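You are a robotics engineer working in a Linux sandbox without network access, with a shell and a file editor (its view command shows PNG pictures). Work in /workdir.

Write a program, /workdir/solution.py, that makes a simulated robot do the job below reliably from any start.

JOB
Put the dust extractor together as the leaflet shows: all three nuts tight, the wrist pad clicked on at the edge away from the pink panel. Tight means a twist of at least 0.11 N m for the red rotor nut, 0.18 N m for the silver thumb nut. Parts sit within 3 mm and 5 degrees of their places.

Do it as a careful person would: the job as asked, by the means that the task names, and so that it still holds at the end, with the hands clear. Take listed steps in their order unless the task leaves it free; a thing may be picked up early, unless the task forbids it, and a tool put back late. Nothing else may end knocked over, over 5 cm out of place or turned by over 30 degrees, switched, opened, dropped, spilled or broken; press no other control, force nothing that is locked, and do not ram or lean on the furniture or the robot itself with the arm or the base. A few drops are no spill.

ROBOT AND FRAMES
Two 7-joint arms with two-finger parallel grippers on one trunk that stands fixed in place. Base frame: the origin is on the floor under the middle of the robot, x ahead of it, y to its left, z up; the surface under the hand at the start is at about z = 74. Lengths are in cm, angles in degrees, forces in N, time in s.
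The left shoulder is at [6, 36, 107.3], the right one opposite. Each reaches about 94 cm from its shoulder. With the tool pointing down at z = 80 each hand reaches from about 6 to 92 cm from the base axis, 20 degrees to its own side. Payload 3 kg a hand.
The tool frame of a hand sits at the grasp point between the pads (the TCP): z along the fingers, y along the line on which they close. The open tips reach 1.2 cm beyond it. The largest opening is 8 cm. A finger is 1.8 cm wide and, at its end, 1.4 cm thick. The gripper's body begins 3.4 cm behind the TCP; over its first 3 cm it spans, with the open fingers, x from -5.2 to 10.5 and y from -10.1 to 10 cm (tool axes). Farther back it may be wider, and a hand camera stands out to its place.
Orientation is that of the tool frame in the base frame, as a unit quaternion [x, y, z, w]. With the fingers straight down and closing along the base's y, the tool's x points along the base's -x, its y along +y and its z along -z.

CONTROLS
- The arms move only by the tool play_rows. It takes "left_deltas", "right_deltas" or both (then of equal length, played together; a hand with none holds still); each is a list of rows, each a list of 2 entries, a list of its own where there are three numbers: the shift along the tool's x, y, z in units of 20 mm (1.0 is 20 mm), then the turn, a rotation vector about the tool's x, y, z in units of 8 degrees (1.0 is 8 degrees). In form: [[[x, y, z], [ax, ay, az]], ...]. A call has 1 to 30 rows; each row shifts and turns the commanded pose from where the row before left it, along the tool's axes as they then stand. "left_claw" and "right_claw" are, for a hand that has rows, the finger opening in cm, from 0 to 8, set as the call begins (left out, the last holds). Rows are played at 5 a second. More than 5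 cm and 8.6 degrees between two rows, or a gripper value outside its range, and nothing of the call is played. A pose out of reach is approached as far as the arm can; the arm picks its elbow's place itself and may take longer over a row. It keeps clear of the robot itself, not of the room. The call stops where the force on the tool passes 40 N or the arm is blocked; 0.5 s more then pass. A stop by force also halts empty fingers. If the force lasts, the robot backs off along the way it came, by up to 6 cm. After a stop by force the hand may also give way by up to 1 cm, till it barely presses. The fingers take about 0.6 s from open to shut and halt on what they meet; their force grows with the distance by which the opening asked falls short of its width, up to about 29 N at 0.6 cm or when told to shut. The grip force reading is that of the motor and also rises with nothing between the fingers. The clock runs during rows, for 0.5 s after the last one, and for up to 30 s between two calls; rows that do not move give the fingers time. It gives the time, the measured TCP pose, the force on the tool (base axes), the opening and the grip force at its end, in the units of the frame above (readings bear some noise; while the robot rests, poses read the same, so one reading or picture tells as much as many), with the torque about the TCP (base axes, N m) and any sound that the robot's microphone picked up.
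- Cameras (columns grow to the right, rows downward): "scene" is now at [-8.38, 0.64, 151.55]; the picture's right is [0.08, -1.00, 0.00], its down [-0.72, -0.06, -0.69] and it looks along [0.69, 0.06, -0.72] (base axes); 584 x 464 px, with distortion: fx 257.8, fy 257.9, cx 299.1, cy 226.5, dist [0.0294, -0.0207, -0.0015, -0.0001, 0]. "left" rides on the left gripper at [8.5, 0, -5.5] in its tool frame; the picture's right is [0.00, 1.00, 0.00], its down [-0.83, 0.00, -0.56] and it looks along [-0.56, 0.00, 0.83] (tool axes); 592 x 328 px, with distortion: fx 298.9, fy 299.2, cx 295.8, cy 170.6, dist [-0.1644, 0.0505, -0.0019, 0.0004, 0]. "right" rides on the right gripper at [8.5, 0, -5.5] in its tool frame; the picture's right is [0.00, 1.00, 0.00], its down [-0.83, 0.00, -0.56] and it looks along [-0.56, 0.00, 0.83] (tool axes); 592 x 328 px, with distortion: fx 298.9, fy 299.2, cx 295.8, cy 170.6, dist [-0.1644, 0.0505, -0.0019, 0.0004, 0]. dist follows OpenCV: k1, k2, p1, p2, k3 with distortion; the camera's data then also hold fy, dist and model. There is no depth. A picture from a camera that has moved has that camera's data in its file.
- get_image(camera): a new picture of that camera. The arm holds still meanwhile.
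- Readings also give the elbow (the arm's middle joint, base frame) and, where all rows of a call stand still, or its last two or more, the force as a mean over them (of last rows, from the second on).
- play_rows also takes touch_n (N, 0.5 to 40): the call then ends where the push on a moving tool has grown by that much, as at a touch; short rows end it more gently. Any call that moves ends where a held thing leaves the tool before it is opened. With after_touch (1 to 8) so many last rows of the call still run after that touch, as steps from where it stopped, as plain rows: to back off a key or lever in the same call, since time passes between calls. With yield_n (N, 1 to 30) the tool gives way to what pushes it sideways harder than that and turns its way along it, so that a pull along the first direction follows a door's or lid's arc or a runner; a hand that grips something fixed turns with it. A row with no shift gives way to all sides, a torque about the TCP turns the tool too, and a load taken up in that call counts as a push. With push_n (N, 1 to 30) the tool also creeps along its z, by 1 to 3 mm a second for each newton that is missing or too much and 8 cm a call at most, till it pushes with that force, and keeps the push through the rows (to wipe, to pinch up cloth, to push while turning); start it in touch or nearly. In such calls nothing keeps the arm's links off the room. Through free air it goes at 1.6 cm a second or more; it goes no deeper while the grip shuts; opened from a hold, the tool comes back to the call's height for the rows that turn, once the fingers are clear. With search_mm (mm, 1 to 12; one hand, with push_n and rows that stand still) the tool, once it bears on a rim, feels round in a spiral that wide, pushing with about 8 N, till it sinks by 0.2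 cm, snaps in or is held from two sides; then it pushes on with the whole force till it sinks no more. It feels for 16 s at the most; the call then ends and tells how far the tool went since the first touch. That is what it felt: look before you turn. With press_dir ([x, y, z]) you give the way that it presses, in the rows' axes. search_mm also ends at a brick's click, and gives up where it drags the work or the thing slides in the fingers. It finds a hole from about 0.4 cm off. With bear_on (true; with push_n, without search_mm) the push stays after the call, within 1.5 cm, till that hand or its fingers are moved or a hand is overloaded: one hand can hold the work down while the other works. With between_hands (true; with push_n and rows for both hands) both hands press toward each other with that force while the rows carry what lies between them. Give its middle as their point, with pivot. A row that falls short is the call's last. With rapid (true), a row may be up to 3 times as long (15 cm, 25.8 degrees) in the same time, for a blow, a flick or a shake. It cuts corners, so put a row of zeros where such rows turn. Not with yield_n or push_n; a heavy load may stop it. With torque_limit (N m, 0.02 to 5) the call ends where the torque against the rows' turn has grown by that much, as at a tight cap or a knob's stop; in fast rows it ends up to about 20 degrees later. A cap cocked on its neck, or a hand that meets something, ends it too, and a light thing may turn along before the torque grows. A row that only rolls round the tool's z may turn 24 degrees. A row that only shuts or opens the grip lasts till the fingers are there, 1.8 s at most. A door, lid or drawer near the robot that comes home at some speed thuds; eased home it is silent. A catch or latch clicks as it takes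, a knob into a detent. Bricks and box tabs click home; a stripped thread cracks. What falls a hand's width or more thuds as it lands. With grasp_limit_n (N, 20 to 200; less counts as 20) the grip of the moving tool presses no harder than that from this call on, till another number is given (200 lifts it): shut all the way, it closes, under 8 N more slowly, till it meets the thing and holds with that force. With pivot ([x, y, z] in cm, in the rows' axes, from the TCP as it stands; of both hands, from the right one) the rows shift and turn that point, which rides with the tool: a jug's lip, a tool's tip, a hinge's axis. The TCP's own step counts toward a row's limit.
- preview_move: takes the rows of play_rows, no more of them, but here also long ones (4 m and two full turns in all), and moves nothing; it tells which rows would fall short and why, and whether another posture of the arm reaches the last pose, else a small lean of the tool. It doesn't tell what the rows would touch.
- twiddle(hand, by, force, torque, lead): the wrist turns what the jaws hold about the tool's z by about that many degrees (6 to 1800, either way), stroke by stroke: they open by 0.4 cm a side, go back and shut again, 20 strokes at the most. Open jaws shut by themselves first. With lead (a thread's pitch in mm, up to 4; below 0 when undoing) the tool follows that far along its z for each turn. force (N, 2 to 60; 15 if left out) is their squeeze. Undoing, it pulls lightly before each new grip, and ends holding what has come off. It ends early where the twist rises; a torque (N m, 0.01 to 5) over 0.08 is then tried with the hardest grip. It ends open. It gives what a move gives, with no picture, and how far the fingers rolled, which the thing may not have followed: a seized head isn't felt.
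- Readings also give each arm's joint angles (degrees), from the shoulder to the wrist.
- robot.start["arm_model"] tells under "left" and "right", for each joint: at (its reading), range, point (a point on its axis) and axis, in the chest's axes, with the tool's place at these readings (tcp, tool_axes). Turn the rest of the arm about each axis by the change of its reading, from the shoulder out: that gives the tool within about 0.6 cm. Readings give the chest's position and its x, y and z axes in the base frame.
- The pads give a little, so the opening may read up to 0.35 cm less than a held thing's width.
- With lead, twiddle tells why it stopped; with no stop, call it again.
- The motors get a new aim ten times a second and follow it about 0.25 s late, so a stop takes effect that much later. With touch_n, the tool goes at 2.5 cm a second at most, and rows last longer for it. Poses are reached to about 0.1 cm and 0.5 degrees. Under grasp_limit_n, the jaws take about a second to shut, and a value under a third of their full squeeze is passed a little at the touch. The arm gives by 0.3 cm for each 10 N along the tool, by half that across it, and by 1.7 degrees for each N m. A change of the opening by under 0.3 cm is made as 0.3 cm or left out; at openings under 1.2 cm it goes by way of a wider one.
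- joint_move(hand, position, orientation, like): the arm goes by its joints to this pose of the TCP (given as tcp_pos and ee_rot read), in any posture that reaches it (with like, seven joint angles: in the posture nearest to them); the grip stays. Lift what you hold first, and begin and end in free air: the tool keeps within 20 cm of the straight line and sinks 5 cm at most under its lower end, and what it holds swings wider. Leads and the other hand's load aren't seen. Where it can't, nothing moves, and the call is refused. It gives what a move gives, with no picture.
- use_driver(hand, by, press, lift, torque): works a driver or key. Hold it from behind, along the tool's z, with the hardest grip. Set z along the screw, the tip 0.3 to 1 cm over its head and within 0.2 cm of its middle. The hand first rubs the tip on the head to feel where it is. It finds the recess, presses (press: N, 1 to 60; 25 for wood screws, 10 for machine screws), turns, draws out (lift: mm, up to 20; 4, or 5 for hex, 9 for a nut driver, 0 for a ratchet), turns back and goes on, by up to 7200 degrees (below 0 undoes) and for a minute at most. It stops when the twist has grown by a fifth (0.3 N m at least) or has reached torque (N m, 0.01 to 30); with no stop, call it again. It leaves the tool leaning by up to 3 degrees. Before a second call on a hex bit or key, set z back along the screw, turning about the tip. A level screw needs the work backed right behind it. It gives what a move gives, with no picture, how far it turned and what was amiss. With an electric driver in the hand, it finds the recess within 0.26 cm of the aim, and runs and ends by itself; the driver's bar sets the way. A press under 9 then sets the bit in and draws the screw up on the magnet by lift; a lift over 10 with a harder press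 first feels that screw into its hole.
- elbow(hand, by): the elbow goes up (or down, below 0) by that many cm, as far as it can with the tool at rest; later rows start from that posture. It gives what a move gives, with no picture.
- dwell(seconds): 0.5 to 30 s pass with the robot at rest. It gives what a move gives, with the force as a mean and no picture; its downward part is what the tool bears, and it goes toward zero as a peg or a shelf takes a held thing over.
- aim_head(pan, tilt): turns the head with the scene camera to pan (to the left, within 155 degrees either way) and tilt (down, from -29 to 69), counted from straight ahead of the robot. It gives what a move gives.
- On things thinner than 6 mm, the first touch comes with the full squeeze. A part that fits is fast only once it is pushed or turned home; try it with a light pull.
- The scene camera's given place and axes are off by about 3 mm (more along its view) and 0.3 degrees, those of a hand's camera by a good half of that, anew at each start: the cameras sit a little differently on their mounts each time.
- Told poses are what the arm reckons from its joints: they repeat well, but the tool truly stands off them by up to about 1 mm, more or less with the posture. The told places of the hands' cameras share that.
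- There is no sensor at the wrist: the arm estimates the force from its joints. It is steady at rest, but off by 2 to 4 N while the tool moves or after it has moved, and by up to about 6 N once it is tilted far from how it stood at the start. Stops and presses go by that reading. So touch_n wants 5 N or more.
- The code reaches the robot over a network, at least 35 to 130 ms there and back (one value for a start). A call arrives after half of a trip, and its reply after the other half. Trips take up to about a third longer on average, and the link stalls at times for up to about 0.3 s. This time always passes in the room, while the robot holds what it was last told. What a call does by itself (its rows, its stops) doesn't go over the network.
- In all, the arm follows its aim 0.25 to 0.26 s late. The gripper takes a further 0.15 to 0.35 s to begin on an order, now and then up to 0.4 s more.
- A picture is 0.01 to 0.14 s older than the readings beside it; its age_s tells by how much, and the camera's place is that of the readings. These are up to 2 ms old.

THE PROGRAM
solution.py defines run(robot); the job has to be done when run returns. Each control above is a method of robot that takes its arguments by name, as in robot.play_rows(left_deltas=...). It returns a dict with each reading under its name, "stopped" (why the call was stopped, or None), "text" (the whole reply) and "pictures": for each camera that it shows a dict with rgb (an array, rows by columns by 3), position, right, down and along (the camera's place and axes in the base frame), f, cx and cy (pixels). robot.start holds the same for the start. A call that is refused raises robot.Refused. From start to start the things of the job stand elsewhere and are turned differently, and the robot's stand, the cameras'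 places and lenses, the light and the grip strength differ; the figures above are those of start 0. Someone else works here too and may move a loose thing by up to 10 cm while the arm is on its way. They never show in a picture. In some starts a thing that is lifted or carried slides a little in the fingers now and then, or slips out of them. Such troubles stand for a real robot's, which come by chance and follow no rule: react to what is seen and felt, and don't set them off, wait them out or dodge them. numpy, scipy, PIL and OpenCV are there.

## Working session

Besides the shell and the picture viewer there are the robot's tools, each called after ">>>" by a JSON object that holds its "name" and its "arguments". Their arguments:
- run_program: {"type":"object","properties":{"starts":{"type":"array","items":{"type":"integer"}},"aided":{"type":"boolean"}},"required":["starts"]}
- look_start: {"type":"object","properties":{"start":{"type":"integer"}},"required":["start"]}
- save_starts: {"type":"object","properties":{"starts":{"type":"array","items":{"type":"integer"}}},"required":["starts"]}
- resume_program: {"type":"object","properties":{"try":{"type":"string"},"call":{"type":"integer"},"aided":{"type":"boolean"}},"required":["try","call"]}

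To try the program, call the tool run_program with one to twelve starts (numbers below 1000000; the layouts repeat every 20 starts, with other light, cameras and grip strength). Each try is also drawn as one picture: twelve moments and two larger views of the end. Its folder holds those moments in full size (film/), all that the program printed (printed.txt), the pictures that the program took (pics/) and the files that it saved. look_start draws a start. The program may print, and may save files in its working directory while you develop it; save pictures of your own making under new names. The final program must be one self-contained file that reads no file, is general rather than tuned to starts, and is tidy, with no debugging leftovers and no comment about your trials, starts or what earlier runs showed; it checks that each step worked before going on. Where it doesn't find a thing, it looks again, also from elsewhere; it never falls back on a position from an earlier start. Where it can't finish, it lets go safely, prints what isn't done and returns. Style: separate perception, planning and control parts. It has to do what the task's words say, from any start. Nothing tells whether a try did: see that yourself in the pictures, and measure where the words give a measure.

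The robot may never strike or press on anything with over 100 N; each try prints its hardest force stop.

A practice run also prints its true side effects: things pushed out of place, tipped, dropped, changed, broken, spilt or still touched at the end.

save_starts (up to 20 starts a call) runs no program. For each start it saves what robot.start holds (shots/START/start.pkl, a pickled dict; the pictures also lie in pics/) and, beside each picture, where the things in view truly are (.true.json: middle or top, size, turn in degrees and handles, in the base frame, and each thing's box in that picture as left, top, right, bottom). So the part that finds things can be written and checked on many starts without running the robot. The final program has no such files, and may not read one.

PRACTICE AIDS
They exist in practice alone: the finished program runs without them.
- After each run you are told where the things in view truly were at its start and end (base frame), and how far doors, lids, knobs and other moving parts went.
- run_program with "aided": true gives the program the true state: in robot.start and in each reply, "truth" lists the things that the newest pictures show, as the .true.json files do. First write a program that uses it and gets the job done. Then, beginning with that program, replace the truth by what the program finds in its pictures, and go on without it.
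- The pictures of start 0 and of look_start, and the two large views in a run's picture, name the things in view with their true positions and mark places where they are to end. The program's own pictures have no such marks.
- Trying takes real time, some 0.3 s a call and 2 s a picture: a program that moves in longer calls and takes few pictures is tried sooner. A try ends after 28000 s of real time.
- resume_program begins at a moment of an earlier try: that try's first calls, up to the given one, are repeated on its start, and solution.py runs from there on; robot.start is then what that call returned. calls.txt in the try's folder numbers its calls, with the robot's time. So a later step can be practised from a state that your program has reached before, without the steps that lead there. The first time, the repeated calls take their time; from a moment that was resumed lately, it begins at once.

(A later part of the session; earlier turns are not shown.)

```bash
cd /workdir && cat src/c_*.py src/d_*.py
```

```text
# ----------------------------------------------------------------------------
# Perception
# ----------------------------------------------------------------------------

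TABLE, BOARD_TOP = 74.0, 74.8
WORKSPACE = np.array([[22.0, -62.0], [95.0, 62.0]])
FINGER_TIP = [(x, y, z) for x in (-1.05, 1.05) for y in (-0.12, 1.6) for z in (-1.0, 1.3)]
FINGER_ROOT = [(x, y, z) for x in (-1.3, 1.3) for y, z in ((-0.1, -0.6), (1.7, 0.0), (0.2, -4.0), (3.0, -4.0))]


class View:
    """One picture, with its camera's place and the pixels that the hand hides."""

    def __init__(self, picture, tool, opening, mount):
        self.image = cv2.GaussianBlur(picture["rgb"].astype(np.float32), (0, 0), 0.6)
        self.focal = np.array([picture["f"], picture["fy"]])
        self.centre = np.array([picture["cx"], picture["cy"]])
        self.distortion = picture["dist"]
        axes = np.stack([picture[name] for name in ("right", "down", "along")], 1)
        self.told = Pose(picture["position"], Rotation.from_matrix(axes).as_matrix())
        self.camera = self.told @ mount
        self.tool = tool
        red, green, blue = np.log(self.image + 8).transpose(2, 0, 1)
        lightness = (red + green + blue) / 3 - np.log(np.percentile(self.image.mean(2), 60) + 8)
        self.colour = np.float32(np.stack([lightness, red - green, blue - green], -1))
        self.fields = {}
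        self.free = np.zeros(self.image.shape[:2], np.uint8)
        self.free[3:-3, 3:-3] = 1
        for side in (-1, 1):
            for piece in (FINGER_TIP, FINGER_ROOT):
                self.hide(tool.apply((np.array(piece) + [0, opening / 2, 0]) * [1, side, 1]))

    def project(self, points):
        local = (points - self.camera.p) @ self.camera.R
        depth = np.maximum(local[..., 2], 0.1)
        x, y = local[..., 0] / depth, local[..., 1] / depth
        k1, k2, p1, p2, k3 = self.distortion
        r2 = np.minimum(x * x + y * y, 3.0)
        gain = 1 + r2 * (k1 + r2 * (k2 + r2 * k3))
        bent = [x * gain + 2 * p1 * x * y + p2 * (r2 + 2 * x * x), y * gain + p1 * (r2 + 2 * y * y) + 2 * p2 * x * y]
        return np.stack(bent, -1) * self.focal + self.centre

    def hide(self, points):
        """Marks what lies behind the hull of these points as not seen."""
        pixels = np.clip(self.project(points), -5000, 5000).astype(np.int32)
        cv2.fillConvexPoly(self.free, cv2.convexHull(pixels), 0)
        self.fields = {}

    def sample(self, image, pixels):
        pixels = np.clip(pixels, -1000, 2000).astype(np.float32)
        return cv2.remap(image, pixels, None, cv2.INTER_LINEAR, borderMode=cv2.BORDER_REPLICATE)

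    def in_picture(self, pixels):
        return np.all((pixels > 0) & (pixels < self.free.shape[::-1]), -1)

    def sees(self, pixels):
        height, width = self.free.shape
        column, row = (np.clip(pixels[..., i], 0, size - 1).astype(int) for i, size in enumerate((width, height)))
        return self.free[row, column] > 0

    def shows(self, part):
        """The share of a part's outline that is in view."""
        return self.sees(self.project(part.hull())).mean()

    def scale_at(self, point):
        """Pixels to the cm."""
        return self.focal[0] / np.linalg.norm(self.camera.p - point)

    def colours(self, points):
        """The colours at those of the points that show."""
        pixels = self.project(points)
        return self.sample(self.colour, pixels[None])[0][self.sees(pixels)]

    def likeness(self, kind):
        """Two pictures: how well each pixel has the kind's colour (0 to 1), and its tint."""
        if kind not in self.fields:
            low, high = np.float32(kind.colour).T
            off = np.maximum(np.maximum(low - self.colour, self.colour - high), 0).sum(-1)
            self.fields[kind] = np.exp(-(off / 0.2) ** 2), np.log(self.image + 8) @ np.float32(kind.tint)
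        return self.fields[kind]

    def edge_field(self, blur):
        """The direction of the picture's edges, as the cosine and sine of twice their angle, blurred."""
        blur = max(1, round(2 * blur)) / 2
        if blur not in self.fields:
            gy, gx = np.gradient(self.image, axis=(0, 1))
            xx, yy, xy = (gx * gx).sum(2), (gy * gy).sum(2), (gx * gy).sum(2)
            doubled = np.stack([xx - yy, 2 * xy], -1) * (self.free / (xx + yy + 8.0 ** 2))[..., None]
            self.fields[blur] = cv2.GaussianBlur(doubled.astype(np.float32), (0, 0), blur)
        return self.fields[blur]

    def trace(self, edges):
        """The edge points that should show, with their pixels and unit normals in the picture."""
        edges = edges.where(edges.shown_to(self.camera.p))
        pixels = self.project(edges.point)
        run = self.project(edges.point + 0.01 * edges.along) - pixels
        keep = self.sees(pixels)
        return edges.point[keep], pixels[keep], unit(run[keep])[:, ::-1] * [1, -1]

    def nearest_edges(self, pixels, normals, reach):
        """For each pixel: how far along its normal the picture has an edge, and how clear that is (0 to 1)."""
        steps = np.arange(-reach - 1.0, reach + 1.01, 0.5)
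        line = pixels[:, None] + steps[:, None] * normals[:, None]
        beside = (normals[:, ::-1] * [1, -1])[:, None]
        left, centre, right = (self.sample(self.image, line + k * beside) for k in (-1.2, 0, 1.2))
        colours = (left + centre + right) / 3
        slope = np.linalg.norm(colours[:, 2:] - colours[:, :-2], axis=2)
        sideways = np.linalg.norm(left - right, axis=2)[:, 2:-2] / 2.4
        before, middle, after = slope[:, :-2], slope[:, 1:-1], slope[:, 2:]
        peak = (middle >= before) & (middle > after)
        merit = peak * np.sqrt(middle) * np.exp(-0.5 * (steps[2:-2] / (0.7 * reach)) ** 2)
        pick = np.arange(len(pixels)), merit.argmax(1)
        before, middle, after = before[pick], middle[pick], after[pick]
        offset = steps[2:-2][pick[1]] + 0.25 * (after - before) / np.maximum(2 * middle - before - after, 1e-6)
        found = peak[pick]
        return np.where(found, offset, 0.0), found * middle ** 2 / (middle ** 2 + (3 * sideways[pick]) ** 2 + 4.0 ** 2)


def edge_equations(view, edges, origin, reach):
    """Pixel offsets to the picture's edges, their clearness and their slopes for the body's and the camera's motion."""
    points, pixels, normals = view.trace(edges)
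    if len(points) == 0:
        return np.zeros(0), np.zeros(0), np.zeros((0, 12))
    offset, clear = view.nearest_edges(pixels, normals, reach)
    push = np.stack([((view.project(points + 0.01 * axis) - pixels) * normals).sum(1) * 100 for axis in np.eye(3)], 1)
    body = [push, np.radians(np.cross(points - origin, push))]
    camera = [-push @ view.camera.R, -np.radians(np.cross(points - view.camera.p, push)) @ view.camera.R]
    return offset, clear, np.hstack(body + camera)


def fit(edges, start, views, slack, reaches=(5, 3, 2, 2), axes=np.eye(3), mount_slack=None):
    """Moves a model from a starting pose onto the pictures' edges.

    slack says how far it is expected to be off: three shifts and three turns, along the given axes.
    With mount_slack the camera's seat on the hand is fitted as well and the views are corrected.
    """
    slack = np.r_[slack, mount_slack or np.full(6, 1e-5)]
    change, pose = np.zeros(12), start
    cameras = [view.camera for view in views]
    for reach in reaches:
        placed = edges.placed(pose)
        offset, clear, slopes = map(np.concatenate, zip(*(edge_equations(v, placed, pose.p, reach) for v in views)))
        slopes[:, :3], slopes[:, 3:6] = slopes[:, :3] @ axes, slopes[:, 3:6] @ axes
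        step = np.zeros(12)
        for tolerance in np.array([1.0, 0.5, 0.3, 0.25]) * reach:
            weight = clear / (1 + ((offset - slopes @ step) / tolerance) ** 2)
            normal = slopes.T @ (slopes * weight[:, None]) + np.diag(slack ** -2)
            step = np.linalg.solve(normal, slopes.T @ (weight * offset) - change / slack ** 2)
        change += step
        pose = Pose(start.p + axes @ change[:3], rotation(axes @ change[3:6]) @ start.R)
        for view, camera in zip(views, cameras):
            view.camera = camera @ Pose(change[6:9], rotation(change[9:]))
    return pose


def support(edges, pose, views):
    """The share of the model's visible edges that the pictures confirm, and the number of points looked at."""
    placed = edges.placed(pose)
    offset, clear, _ = map(np.concatenate, zip(*(edge_equations(v, placed, pose.p, 3) for v in views)))
    return float((clear * np.exp(-0.5 * (offset / 1.0) ** 2)).sum() / max(len(offset), 1)), len(offset)


def grid(*spans):
    """All combinations of evenly spaced values; each span is (half range, count)."""
    values = [np.linspace(-half, half, count) if count > 1 else [0.0] for half, count in spans]
    return np.stack(np.meshgrid(*values), -1).reshape(-1, len(spans))


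def scan(edges, start, views, shifts, turns, blur, pivot=(0, 0, 0)):
    """Tries all these shifts and turns about a pivot in the body. Returns each turn's best pose, best first."""
    fields = [view.edge_field(blur * view.scale_at(start.p)) for view in views]
    ranked = []
    for turn in turns:
        R = rotation(turn) @ start.R
        pose = Pose(start.apply(pivot) - R @ pivot, R)
        placed = edges.placed(pose)
        total, count = np.zeros(len(shifts)), 10
        for view, edge_field in zip(views, fields):
            points, _, normals = view.trace(placed)
            if len(points):
                every = len(points) // 90 + 1
                nx, ny = normals[::every].T
                sampled = view.sample(edge_field, view.project(points[::every] + shifts[:, None]))
                total += every * (sampled[..., 0] @ (nx * nx - ny * ny) + sampled[..., 1] @ (2 * nx * ny))
                count += len(points)
        ranked.append((total.max() / count, pose.shifted(shifts[total.argmax()])))
    return [pose for _, pose in sorted(ranked, key=lambda entry: -entry[0])]


def colour_match(kind, pose, view):
    """The share of the kind's spots in view that have its colour."""
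    pixels = view.project(pose.apply(kind.spots))
    matches = view.sample(view.likeness(kind)[0], pixels[None])[0][view.sees(pixels)]
    return min(1.0, matches.sum() / max(0.8 * len(matches), 1))


def bore_match(nut, view):
    """How clearly the end of a nut that faces the camera shows a dark bore, from 0 to 1."""
    facing = unit(view.camera.p - nut.centre) @ nut.pose.R[:, 2]
    end = UP * nut.size[2] * (facing > 0)
    middle, around = (view.colours(nut.pose.apply(circle(radius, 0).point + end))[:, 0] for radius in (0.11, 0.62))
    if abs(facing) < 0.25 or min(len(middle), len(around)) < 10:
        return 0.0
    return np.clip((np.percentile(around, 10) - middle.mean()) / 0.25, 0, 1)


def merit(part, views):
    """How sure it is that a part lies as given, from 0 to 1, going by the two best views."""
    merits = []
    for view in views:
        share, points = support(part.kind.edges, part.pose, [view])
        merits.append(share * colour_match(part.kind, part.pose, view) * min(1.0, points / 30))
    bored = max(bore_match(part, view) for view in views) if part.kind is SILVER_NUT else 1
    return np.mean(sorted(merits)[-2:]) * bored


def rate(kind, turns, places, view, blur):
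    """A rough merit of many poses at once, which forgives errors of about blur."""
    eyes = np.einsum("nij,ni->nj", turns, view.camera.p - places)
    colour, tint = view.likeness(kind)

    def pixels_of(points):
        return view.project((turns @ np.transpose(points)).transpose(0, 2, 1) + places[:, None])

    def mean(values, pixels, shown):
        seen = view.sees(pixels) & shown
        return (values * seen).sum(1) / (0.7 * seen.sum(1) + 0.3 * shown.sum(1) + 1)

    pixels = pixels_of(kind.spots)
    score = 0.5 * mean(view.sample(colour, pixels), pixels, np.ones(pixels.shape[:2], bool))
    contour = kind.contour.thinned(32)
    inner, outer = (pixels_of(contour.point + side * blur * np.cross(UP, contour.along)) for side in (1, -1))
    contrast = np.tanh((view.sample(tint, inner) - view.sample(tint, outer)) / 0.15)
    score += min(1, 2 * blur) * mean(contrast, outer, contour.shown_to(eyes))
    if blur < 0.13 * kind.size[1] + 0.1:
        edges = kind.edges.thinned(90)
        pixels = pixels_of(edges.point)
        x, y = unit(pixels_of(edges.point + 0.05 * edges.along) - pixels).transpose(2, 0, 1)
        field = view.sample(view.edge_field(0.5 * blur * view.scale_at(places.mean(0))), pixels)
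        score += 2 * mean(field[..., 0] * (y * y - x * x) - field[..., 1] * 2 * x * y, pixels, edges.shown_to(eyes))
    return score


class Search:
    """Finds a part in any attitude: many random guesses are rated, and the best are improved by ever finer kicks."""

    def __init__(self, kind, views, area, floors):
        """area holds the least and the greatest x and y, floors the least and the greatest height of its foot."""
        self.kind, self.views, self.area, self.floors = kind, views, np.array(area), floors
        self.middle = UP * kind.size[2] / 2
        self.random = np.random.default_rng(0)

    def depth(self, turns):
        """How far the lowest point lies under the middle."""
        return Block(self.kind.size, Pose()).extent(turns[:, 2])

    def guesses(self, count):
        random, (low, high) = self.random, self.floors
        steepest = random.choice([0, 60, 180 if self.kind.size[1] < 3 else 30], count)
        angles = random.random((count, 3)) * np.c_[np.full(count, 360), steepest, np.full(count, 360)]
        turns = Rotation.from_euler("ZYZ", angles, degrees=True).as_matrix()
        foot = low + random.random(count) * random.choice([min(high - low, 1), high - low], count)
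        return turns, np.c_[random.uniform(*self.area, (count, 2)), foot + self.depth(turns)]

    def rate(self, turns, centres, blur):
        places, foot = centres - turns @ self.middle, centres[:, 2] - self.depth(turns)
        batches = [slice(start, start + 2000) for start in range(0, len(turns), 2000)]
        scores = sum(np.concatenate([rate(self.kind, turns[batch], places[batch], view, blur) for batch in batches])
                     for view in self.views)
        return scores - np.maximum(abs(foot - np.clip(foot, *self.floors)) - 0.3, 0)

    def improve(self, turns, centres, blur, brood=24):
        kicks = self.random.normal(0, blur, (len(turns), brood, 6)) * self.random.uniform(0.2, 1, (len(turns), brood, 1))
        kicks[:, 0] = 0
        centres = (centres[:, None] + kicks[..., :3]).reshape(-1, 3)
        turns = Rotation.from_rotvec(kicks[..., 3:].reshape(-1, 3) / (0.6 * self.kind.radius)).as_matrix() @ turns.repeat(brood, 0)
        scores = self.rate(turns, centres, blur).reshape(-1, brood)
        best = scores.argmax(1) + brood * np.arange(len(scores))
        return turns[best], centres[best], scores.max(1)

    def sightings(self):
        """The best poses found, as merit and part, best first."""
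        blur = min(1.5, 0.35 * self.kind.size[1])
        turns, centres = self.guesses(int(np.clip(np.prod(self.area[1] - self.area[0]) * 120 / blur, 1e5, 4e5)))
        scores = self.rate(turns, centres, blur)
        for keep, blur in zip((600, 300, 150, 80, 40, 20), np.geomspace(blur, 0.1 + 0.008 * self.kind.size[1], 6)):
            order = np.argsort(-scores)[:10 * keep]
            _, first, group = np.unique(np.round(centres[order, :2] / self.kind.size[1]), True, True, axis=0)
            crowded = np.array([np.sum(group[:i] == group[i]) for i in range(len(order))]) >= keep / 6
            order = order[~crowded][:keep]
            turns, centres = turns[order], centres[order]
            for _ in range(3):
                turns, centres, scores = self.improve(turns, centres, blur)
        starts = [Pose(centre - turn @ self.middle, turn) for turn, centre in zip(turns, centres)]
        parts = [Part(self.kind, fit(self.kind.edges, start, self.views, (0.5, 0.5, 0.5, 5, 5, 5), (4, 3, 2, 2))) for start in starts]
        return sorted(((merit(part, self.views), part) for part in parts), key=lambda entry: -entry[0])


LIKELY = 0.4


def distinct(sightings):
    """The sightings, as merit and part, best first and without repeats of one part."""
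    kept = []
    for sighting in sorted(sightings, key=lambda entry: -entry[0]):
        if all(other.aside(sighting[1].centre) > 0.3 for _, other in kept):
            kept.append(sighting)
    return kept
```

```bash
cd /workdir && cat src/e_*.py src/f_*.py
```

```text
STEEP = 8.0   # a nut that seems to lean less than this lies flat


def find_loose(kinds, surveys, likelihood):
    """The likeliest parts for this list of kinds, taken as level. A survey holds the views of one camera."""
    parts = []
    for kind in sorted(set(kinds), key=lambda kind: (-kind.radius, kind.name)):
        sightings = [(sure * likelihood(part), part) for views in surveys for sure, part in find(kind, views)]
        for _, part in distinct(sightings)[:kinds.count(kind)]:
            parts.append(part.levelled())
            for view in sum(surveys, []):
                view.hide(part.hull())
    return parts


def find_boards(views, parts):
    """The two largest patches of wood, joined across the parts that lie on them."""
    x, y = np.meshgrid(*(np.arange(low, high, 0.5) for low, high in WORKSPACE.T), indexing="ij")
    cells = np.stack([x, y, np.full_like(x, BOARD_TOP)], -1)
    wood = np.zeros(x.shape, bool)
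    for view in views:
        pixels = view.project(cells)
        warmth = -np.diff(np.log(view.image + 8), axis=2)
        warmth = view.sample(warmth - np.median(warmth, (0, 1)), pixels)
        wood |= view.in_picture(pixels) & np.all(warmth > (0.05, 0.16), -1)
    wood = ndimage.binary_opening(wood, iterations=2)
    labels, _ = ndimage.label(ndimage.binary_dilation(np.any([wood] + [part.aside(cells) < 0 for part in parts], 0), iterations=4))
    boards = []
    for label in np.argsort(np.bincount(labels[wood]))[::-1][:2]:
        patch = cells[wood & (labels == label)][:, :2].astype(np.float32)
        if len(patch) > 300:
            middle, (length, width), yaw = cv2.minAreaRect(patch)
            boards.append(Block((length / 2 + 0.25, width / 2 + 0.25, BOARD_TOP - TABLE), Pose.level((*middle, TABLE), yaw)))
    return boards


def track(edges, expected, view, slack, shifts, turns, axes=np.eye(3), pivot=(0, 0, 0)):
    """Fits a model that should be near a known pose. Returns the pose and the share of its edges that agree."""
    starts = [expected, scan(edges, expected, [view], shifts @ axes.T, turns @ axes.T, 0.1, pivot)[0]]
    near, far = (fit(edges, start, [view], slack, (6, 4, 3, 2, 2), axes) for start in starts)
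    shares = [support(edges, pose, [view])[0] for pose in (near, far)]
    return (far, shares[1]) if shares[1] > shares[0] + 0.1 else (near, shares[0])


def track_level(kind, expected, view):
    """The same for a part that lies level at a known height."""
    return track(kind.edges, expected, view, (0.3, 0.3, 0.1, 0.1, 0.1, 1),
                 grid((0.9, 13), (0.9, 13), (0, 1)), grid((0, 1), (0, 1), (4.5, 7)))


def track_extractor(housing, cover, view):
    """The housing's pose, measured by the topmost large part on it; None if that is not seen."""
    pose, share = track_level(cover.kind, cover.place(housing), view)
    return Pose.level(pose.p - UP * cover.seat[2], pose.yaw) if share > LIKELY else None


def track_held(kind, expected, view):
    """The same for a part between the fingers, which can slide along the pads and swing between them."""
    twist = (4, 3) if kind is GRILLE else (0, 1)
    return track(kind.edges, expected, view, (0.3, 0.1, 0.3, 0.5, 2, 1),
                 grid((1, 11), (0, 1), (0.6, 7)), grid((0, 1), (18, 13), twist),
                 view.tool.R, expected.inverse().apply(view.tool.p))


def calibrate(kind, pose, views):
    """The camera's true seat on the hand, from views of one part all round; None if they disagree."""
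    pose = fit(kind.edges, pose, views, (1, 1, 0.01, 0.01, 0.01, 3), (8, 5, 3, 2, 2), mount_slack=[0.2] * 6)
    if min(support(kind.edges, pose, [view])[0] for view in views) < 0.5:
        return None
    return views[0].told.inverse() @ views[0].camera


def shows_pink_panel(housing, view):
    """Whether the housing's wall on its -y side is the pink one."""
    colours = view.colours(housing.apply(grid((5, 11), (0, 1), (0.6, 3)) + [0, -7, 2.3]))
    return np.median(colours[:, 1] + colours[:, 2]) > 0.25


def with_pegs_ahead(grille, view):
    """The grille's pose, turned so that the plain edge with the pegs is on its +y side."""
    across = grid((2.5, 60), (0, 1), (0, 1))
    bands = [view.colours(grille.apply(across + [0, y, 0.28]))[:, 0] for y in (-4.7, 4.7)]
    slotted, plain = (abs(np.diff(band)).mean() if len(band) > 20 else 0.08 for band in bands)
    return grille if slotted > plain else grille @ HALF_TURN


def refine(part, views):
    """A part's pose from several views. A part that is nearly level is taken to lie flat, on a floor if one is near."""
    kind = part.kind
    part = Part(kind, fit(kind.edges, part.pose, views, (0.4, 0.4, 0.3, 4, 4, 2), (6, 4, 3, 2, 2)))
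    if part.pose.tilt > (3 if kind.period else STEEP):
        return part.pose
    pose = part.levelled().pose
    drop = min((pose.p[2] - floor for floor in (TABLE, BOARD_TOP)), key=abs)
    pose = pose.raised(-drop if abs(drop) < 0.35 else 0)
    return fit(kind.edges, pose, views, (0.4, 0.4, 0.01, 0.01, 0.01, 2), (4, 3, 2, 2))


def judge_seat(kind, seat, view, play):
    """Whether a part is seen on its seat, or no more than play above it."""
    turns = np.arange(0, kind.period, 4) if kind is ROTOR else [0]
    shifts = grid((0.1, 3), (0.1, 3), (play / 2, 4)) + UP * play / 2
    start = scan(kind.edges, seat, [view], shifts, np.outer(turns, UP), 0.08)[0]
    pose = fit(kind.edges, start, [view], (0.1, 0.1, 0.3, 1, 1, 2), (6, 4, 3, 2, 2))
    sure = support(kind.edges, pose, [view])[0] * colour_match(kind, pose, view, loose=False)
    return sure > 0.35 and pose.gap(seat) < 0.3 and -0.4 < pose.p[2] - seat.p[2] < play + 0.4 and pose.tilt < 4


# ----------------------------------------------------------------------------
# Planning
# ----------------------------------------------------------------------------

@dataclass(eq=False)
class Step:
    """One part's way into the extractor. Places are in the housing's frame, with the pink panel on its -y side."""
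    kind: Kind
    seat: tuple          # where its underside ends up
    entry: float         # the height at which it meets its shaft, studs, bay or pegs
    rest: float          # the height at which a light push ends
    twist: float = 0.0   # the twist that a nut needs

    def place(self, housing):
        return housing @ Pose(self.seat)


COVERS = (HOUSING, FRAME, GRILLE)
STAND = Step(HOUSING, (0, 0, 0), 0, 0)
LEAFLET = [
    Step(ROTOR, (0, 0, 1.4), 4.6, 1.4),
    Step(RED_NUT, (0, 0, 3.3), 4.4, 3.95, 0.11),
    Step(FRAME, (0, 0, 4.6), 9.2, 4.6),
    Step(CARTRIDGE, (3.3, 0, 4.9), 7.4, 4.9),
    Step(CARTRIDGE, (-3.3, 0, 4.9), 7.4, 4.9),
    Step(GRILLE, (0, 0, 7.4), 9.2, 7.4),
    Step(SILVER_NUT, (STUD_X, 0, 7.7), 9.2, 8.3, 0.18),
    Step(SILVER_NUT, (-STUD_X, 0, 7.7), 9.2, 8.3, 0.18),
    Step(PAD, (0, 5.2, 7.7), 8.5, 7.85),
]

DOWN = rotation([0, 180, 0])
CARRY_HEIGHT = 84.8   # of a carried part's underside: just over the studs
REACH = 77.0          # from the shoulder, seen from above
NEAR = 38.0           # nearer the shoulder than this, the arm reaches only with its elbow swung aside
HAND_RADIUS = 11.4
# Places of the left camera, and its angle under the horizon, for the first survey and for those that follow.
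VIEWPOINTS = [[(42, 22, 113, 80), (52, 30, 113, 80), (61, 20, 113, 74)],
              [(46, 36, 106, 80), (58, 34, 108, 74), (58, 8, 108, 74), (46, 8, 106, 80)]]


def hand_pose(p, heading):
    """The tool pointing down. At heading 0 its camera is on the robot's side."""
    return Pose(p, rotation([0, 0, heading]) @ DOWN)


def heading_of(tool):
    return Pose(R=tool.R @ DOWN).yaw


def hand_points(opening):
    """Points on the fingertips and on the underside of the gripper's body and camera, in the tool frame."""
    tip = grid((0.9, 3), (0.75, 2), (0, 1)) + [0, opening / 2 + 0.75, 1.2]
    body = grid((4.6, 7), (10.1, 13), (0, 1)) + [-0.6, 0, -3.4]
    camera = grid((2.6, 4), (3.3, 5), (0, 1)) + [7.9, 0, -3.4]
    return np.vstack([tip, tip * [1, -1, 1]]), np.vstack([body, camera])


class Extractor(Block):
    """The room that the extractor takes up, as far as it is built."""

    def __init__(self, pose, cover):
        super().__init__(HOUSING.size, pose)
        self.deck, self.well, middle = {HOUSING: (4.55, 6.05, (0, 0, 1.7, 3.3)), FRAME: (7.35, -9, (0, 0, 0, 0)),
                                        GRILLE: (7.7, -9, (0, -0.5, 0.9, 9.0))}[cover]
        self.posts = [(STUD_X, 0, 0.8, 9.3), (-STUD_X, 0, 0.8, 9.3), middle]

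    def distance(self, points):
        x, y, z = np.moveaxis(self.pose.inverse().apply(points), -1, 0)
        body = np.max([self.aside(points), z - self.deck, self.well - np.hypot(x, y)], 0)
        posts = [np.maximum(np.hypot(x - at_x, y - at_y) - radius, z - top) for at_x, at_y, radius, top in self.posts]
        return np.min([body] + posts, 0)


@dataclass(eq=False)
class Arm:
    """Where an arm reaches and how far its wrist rolls."""
    side: str
    shoulder: np.ndarray
    roll_range: np.ndarray

    @property
    def sign(self):
        return 1 if self.side == "left" else -1

    def reach_to(self, points):
        return np.linalg.norm((points - self.shoulder)[..., :2], axis=-1)

    def bearing(self, p):
        return np.degrees(np.arctan2(p[1] - self.shoulder[1], p[0] - self.shoulder[0]))

    def posture(self, tool, inward):
        """Rough joint angles for a hand pose, with the elbow over the arm or swung inward."""
        turn = -self.sign * self.bearing(tool.p)
        upright = np.array([turn, 10, 0, 135, 0, 40, turn + self.sign * self.heading(tool)])
        return upright + inward * np.array([85, 30, -90, 10, 55, 10, -35])

    def headings(self, p, margin=15.0):
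        """The lowest and the highest heading that the hand can take there."""
        return np.sort(self.bearing(p) + self.sign * self.roll_range) + [margin, -margin]

    def heading(self, tool):
        """A pose's heading, counted the way that the wrist can turn to it."""
        return nearest_angle(heading_of(tool), self.headings(tool.p).mean())

    def strain(self, tool):
        low, high = self.headings(tool.p)
        heading = self.heading(tool)
        return abs(heading - self.bearing(tool.p)) + (0 if low < heading < high else 1000)

    def over(self, p, z, turn=0.0):
        """The hand above a place, or as near to it as it reaches, turned that far from its easiest heading."""
        way = (p - self.shoulder) * min(1.0, REACH / self.reach_to(p))
        return hand_pose([*(self.shoulder + way)[:2], z], self.bearing(p) + turn)

    def facing(self, p, z, turn):
        """The hand turned that far from its easiest heading, with its camera on a place."""
        return self.over(p - rotation([0, 0, self.bearing(p) + turn]) @ [0.45 * (z - p[2]) - 4, 0, 0], z, turn)

    def rest_pose(self):
        return hand_pose([52, self.shoulder[1], 100], 0)

    def viewpoints(self, count):
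        """Hand poses for a survey, after that many earlier ones."""
        for x, y, z, elevation in VIEWPOINTS[count % len(VIEWPOINTS)]:
            R = rotation([0, elevation - 55.8, 0]) @ DOWN
            yield Pose([x, self.sign * y, z] - R @ [8.5, 0, -5.5], R)

    def free_headings(self, housing, p):
        """The headings between which the hand can turn at a place on the extractor."""
        if p[2] < TABLE + 7:   # down in the well, the gripper's body has to stay between the studs
            return nearest_angle(housing.yaw, self.headings(p).mean(), 180) + np.array([-55.0, 55.0])
        return np.clip(self.bearing(p) + np.array([-130.0, 130.0]), *self.headings(p, 25))

    def easy_heading(self, housing, p):
        return np.clip(self.bearing(p), *(self.free_headings(housing, p) + [15, -15]))


class Scene:
    """What is known of the table and of the job's progress."""

    def __init__(self, arms):
        self.arms = arms
        self.housing = None
        self.loose = []
        self.boards = []
        self.refuted = []   # sightings that a close look did not bear out
        self.done = [STAND]

    @property
    def pending(self):
        return [step for step in LEAFLET if step not in self.done]

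    @property
    def cover(self):
        """The topmost fitted part that is as large as the housing."""
        return [step for step in self.done if step.kind in COVERS][-1]

    @property
    def handle(self):
        """The topmost fitted part in the extractor's middle."""
        return [step for step in self.done if step.seat[:2] == (0, 0)][-1]

    @property
    def extractor(self):
        return Extractor(self.housing, self.cover.kind)

    def x_limits(self):
        """The stretch of the table that the boards show to be free, with the edge before it and the leaflet behind."""
        xs = np.concatenate([block.footprint()[:, 0] for block in self.boards + self.loose] or [WORKSPACE[:, 0]])
        return xs.min() - 1, xs.max() + 4

    def parts(self, kind):
        return [part for part in self.loose if part.kind is kind]

    def next_part(self, kind):
        """The part to take next. One that was not seen on the table is looked for on the extractor."""
        if len(self.parts(kind)) < sum(step.kind is kind for step in self.pending):
            self.loose.insert(0, Part(kind, self.housing.raised(HOUSING.size[2])))
        return self.parts(kind)[0]

    def likelihood(self, part):
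        """A weight for a sighting: parts lie on the boards or near them."""
        away = min([board.aside(part.centre) for board in self.boards] or [0])
        refuted = any(other.kind is part.kind and other.pose.gap(part.pose) < 2 for other in self.refuted)
        return np.exp(-max(away, 0) / 25) * (0.5 if refuted else 1)

    def twins(self, part):
        """The other parts of its kind, loose or fitted."""
        fitted = [Part(step.kind, step.place(self.housing)) for step in self.done]
        return [other for other in self.loose + fitted if other.kind is part.kind and other is not part]

    def arm_for(self, p):
        return min(self.arms, key=lambda arm: arm.reach_to(p))


def grasps(part):
    """The hand poses that would hold a part."""
    kind, pose = part.kind, part.pose
    if not kind.period and pose.tilt > STEEP:   # the fingers close along the axis about which the nut leans
        downhill = np.degrees(np.arctan2(pose.R[1, 2], pose.R[0, 2]))
        p = [*part.centre[:2], max(part.centre[2] + 0.8, BOARD_TOP + 1.35)]
        return [hand_pose(p, downhill + turn) for turn in (0, 180)]
    headings = kind.headings or np.arange(0, 180, 15) - pose.yaw
    return [pose @ hand_pose(kind.grip, heading + turn) for heading in headings for turn in (0, 180)]


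def seating(scene, arm, step, in_hand):
    """The hand pose that puts a part, held like this, on its seat with the least strain."""
    seat = step.place(scene.housing)
    if not step.kind.headings:
        tool = seat @ in_hand.inverse()
        turns = [arm.easy_heading(scene.housing, tool.p) - heading_of(tool)]
    else:
        turns = [0] if step.kind is GRILLE else [0, 180]
    return min((seat @ Pose.level((0, 0, 0), turn) @ in_hand.inverse() for turn in turns), key=arm.strain)


def best_grasp(scene, arm, step, part, present=None):
    """The grasp that is clear of the part's neighbours, easy at both ends and near the hand's present heading."""
    fingers, body = hand_points(part.kind.opening)
    others = [other for other in scene.loose if other is not part] + [scene.extractor]

    def cost(tool):
        finger_room, body_room = (min(other.distance(tool.apply(points)).min() for other in others)
                                  for points in (fingers, body))
        body_room = min(body_room, tool.apply(body)[:, 2].min() - BOARD_TOP)
        tips = tool.apply(fingers)
        finger_room = min([finger_room, tips[:, 2].min() - TABLE + 0.7]
                          + [board.distance(tips).min() + 0.7 for board in scene.boards])
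        crowding = (4 * max(0.8 - finger_room, 0) + max(1.5 - body_room, 0)
                    + 0.5 * max(tool.apply(body)[:, 0].max() - scene.x_limits()[1], 0))
        headings = part.kind.headings
        askew = abs(nearest_angle(heading_of(tool) - part.pose.yaw - headings[0], 0, 180)) if headings else 0
        turn = 0 if present is None else abs(arm.heading(tool) - arm.heading(present))
        placing = seating(scene, arm, step, tool.inverse() @ part.pose)
        return 150 * crowding + 4 * askew + 1.5 * turn + arm.strain(tool) + arm.strain(placing)

    return min(grasps(part), key=cost)


def hindrance(scene, step, part, shifts):
    """For each shift of the extractor: by how many cm the step's hand would lack reach or room."""
    arm = scene.arm_for(part.pose.p)
    places = step.place(scene.housing).p + shifts
    _, body = hand_points(0)
    bodies = np.array([tool.apply(body) for tool in grasps(part) if arm.strain(tool) < 1000] or [part.hull()])
    room = scene.extractor.distance(bodies - shifts[:, None, None]).min(2).max(1)
    lacks = [arm.reach_to(places) - REACH, places[:, 0] + HAND_RADIUS - scene.x_limits()[1], 1.5 - room]
    return np.maximum(lacks, 0).sum(0)


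def slide_plan(scene):
    """The shift that brings the extractor to where the steps to come can be done; None if it can stay."""
    if any(scene.extractor.aside(part.centre) < 0 for part in scene.loose):
        return None
    shifts = grid((15, 31), (10, 21), (0, 1))
    lengths = np.linalg.norm(shifts, axis=1)
    lack = np.zeros(len(shifts))
    for step in scene.pending:
        lacks = [hindrance(scene, step, part, shifts) for part in scene.parts(step.kind)]
        lack += np.max(lacks or [0], 0) * (3 if step is scene.pending[0] else 1)
    swept = scene.extractor.footprint() + np.linspace(0, 1, 6)[:, None, None, None] * shifts[:, None]
    rooms = [block.aside(swept) for block in scene.boards + scene.loose] + [swept[..., 0] - scene.x_limits()[0]]
    room = np.min(rooms, axis=(0, 3))
    free = room.min(0) >= np.minimum(room[0] - 0.1, 1.5)
    best, stay = np.where(free, 10 * lack + lengths, np.inf).argmin(), lengths.argmin()
    return shifts[best] if lack[stay] - lack[best] > 2.5 else None


def free_spot(scene, part):
    """A level pose on a board, clear of the other parts, as near as may be to where a part was."""
    kind, others = part.kind, [other for other in scene.loose if other is not part]
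    shifts = grid((30, 61), (30, 61), (0, 1))
    level = Pose.level([*part.pose.p[:2], BOARD_TOP], part.pose.yaw)
    outlines = Part(kind, level).footprint() + shifts[:, None]
    margin = 0.5 if kind.period else 2.5
    overhang = np.min([board.aside(outlines).max(1) for board in scene.boards] or [0], 0) + margin - kind.radius / 3
    room = np.min([block.aside(outlines).min(1) for block in others + [scene.extractor]], 0)
    covers = np.any([Part(kind, level).aside(other.centre - shifts) < 0 for other in others] or [False], 0)
    cost = np.linalg.norm(shifts, axis=1) + 30 * (np.maximum(overhang, 0) + np.maximum(margin - room, 0) + 3 * covers)
    return level.shifted(shifts[cost.argmin()])
```

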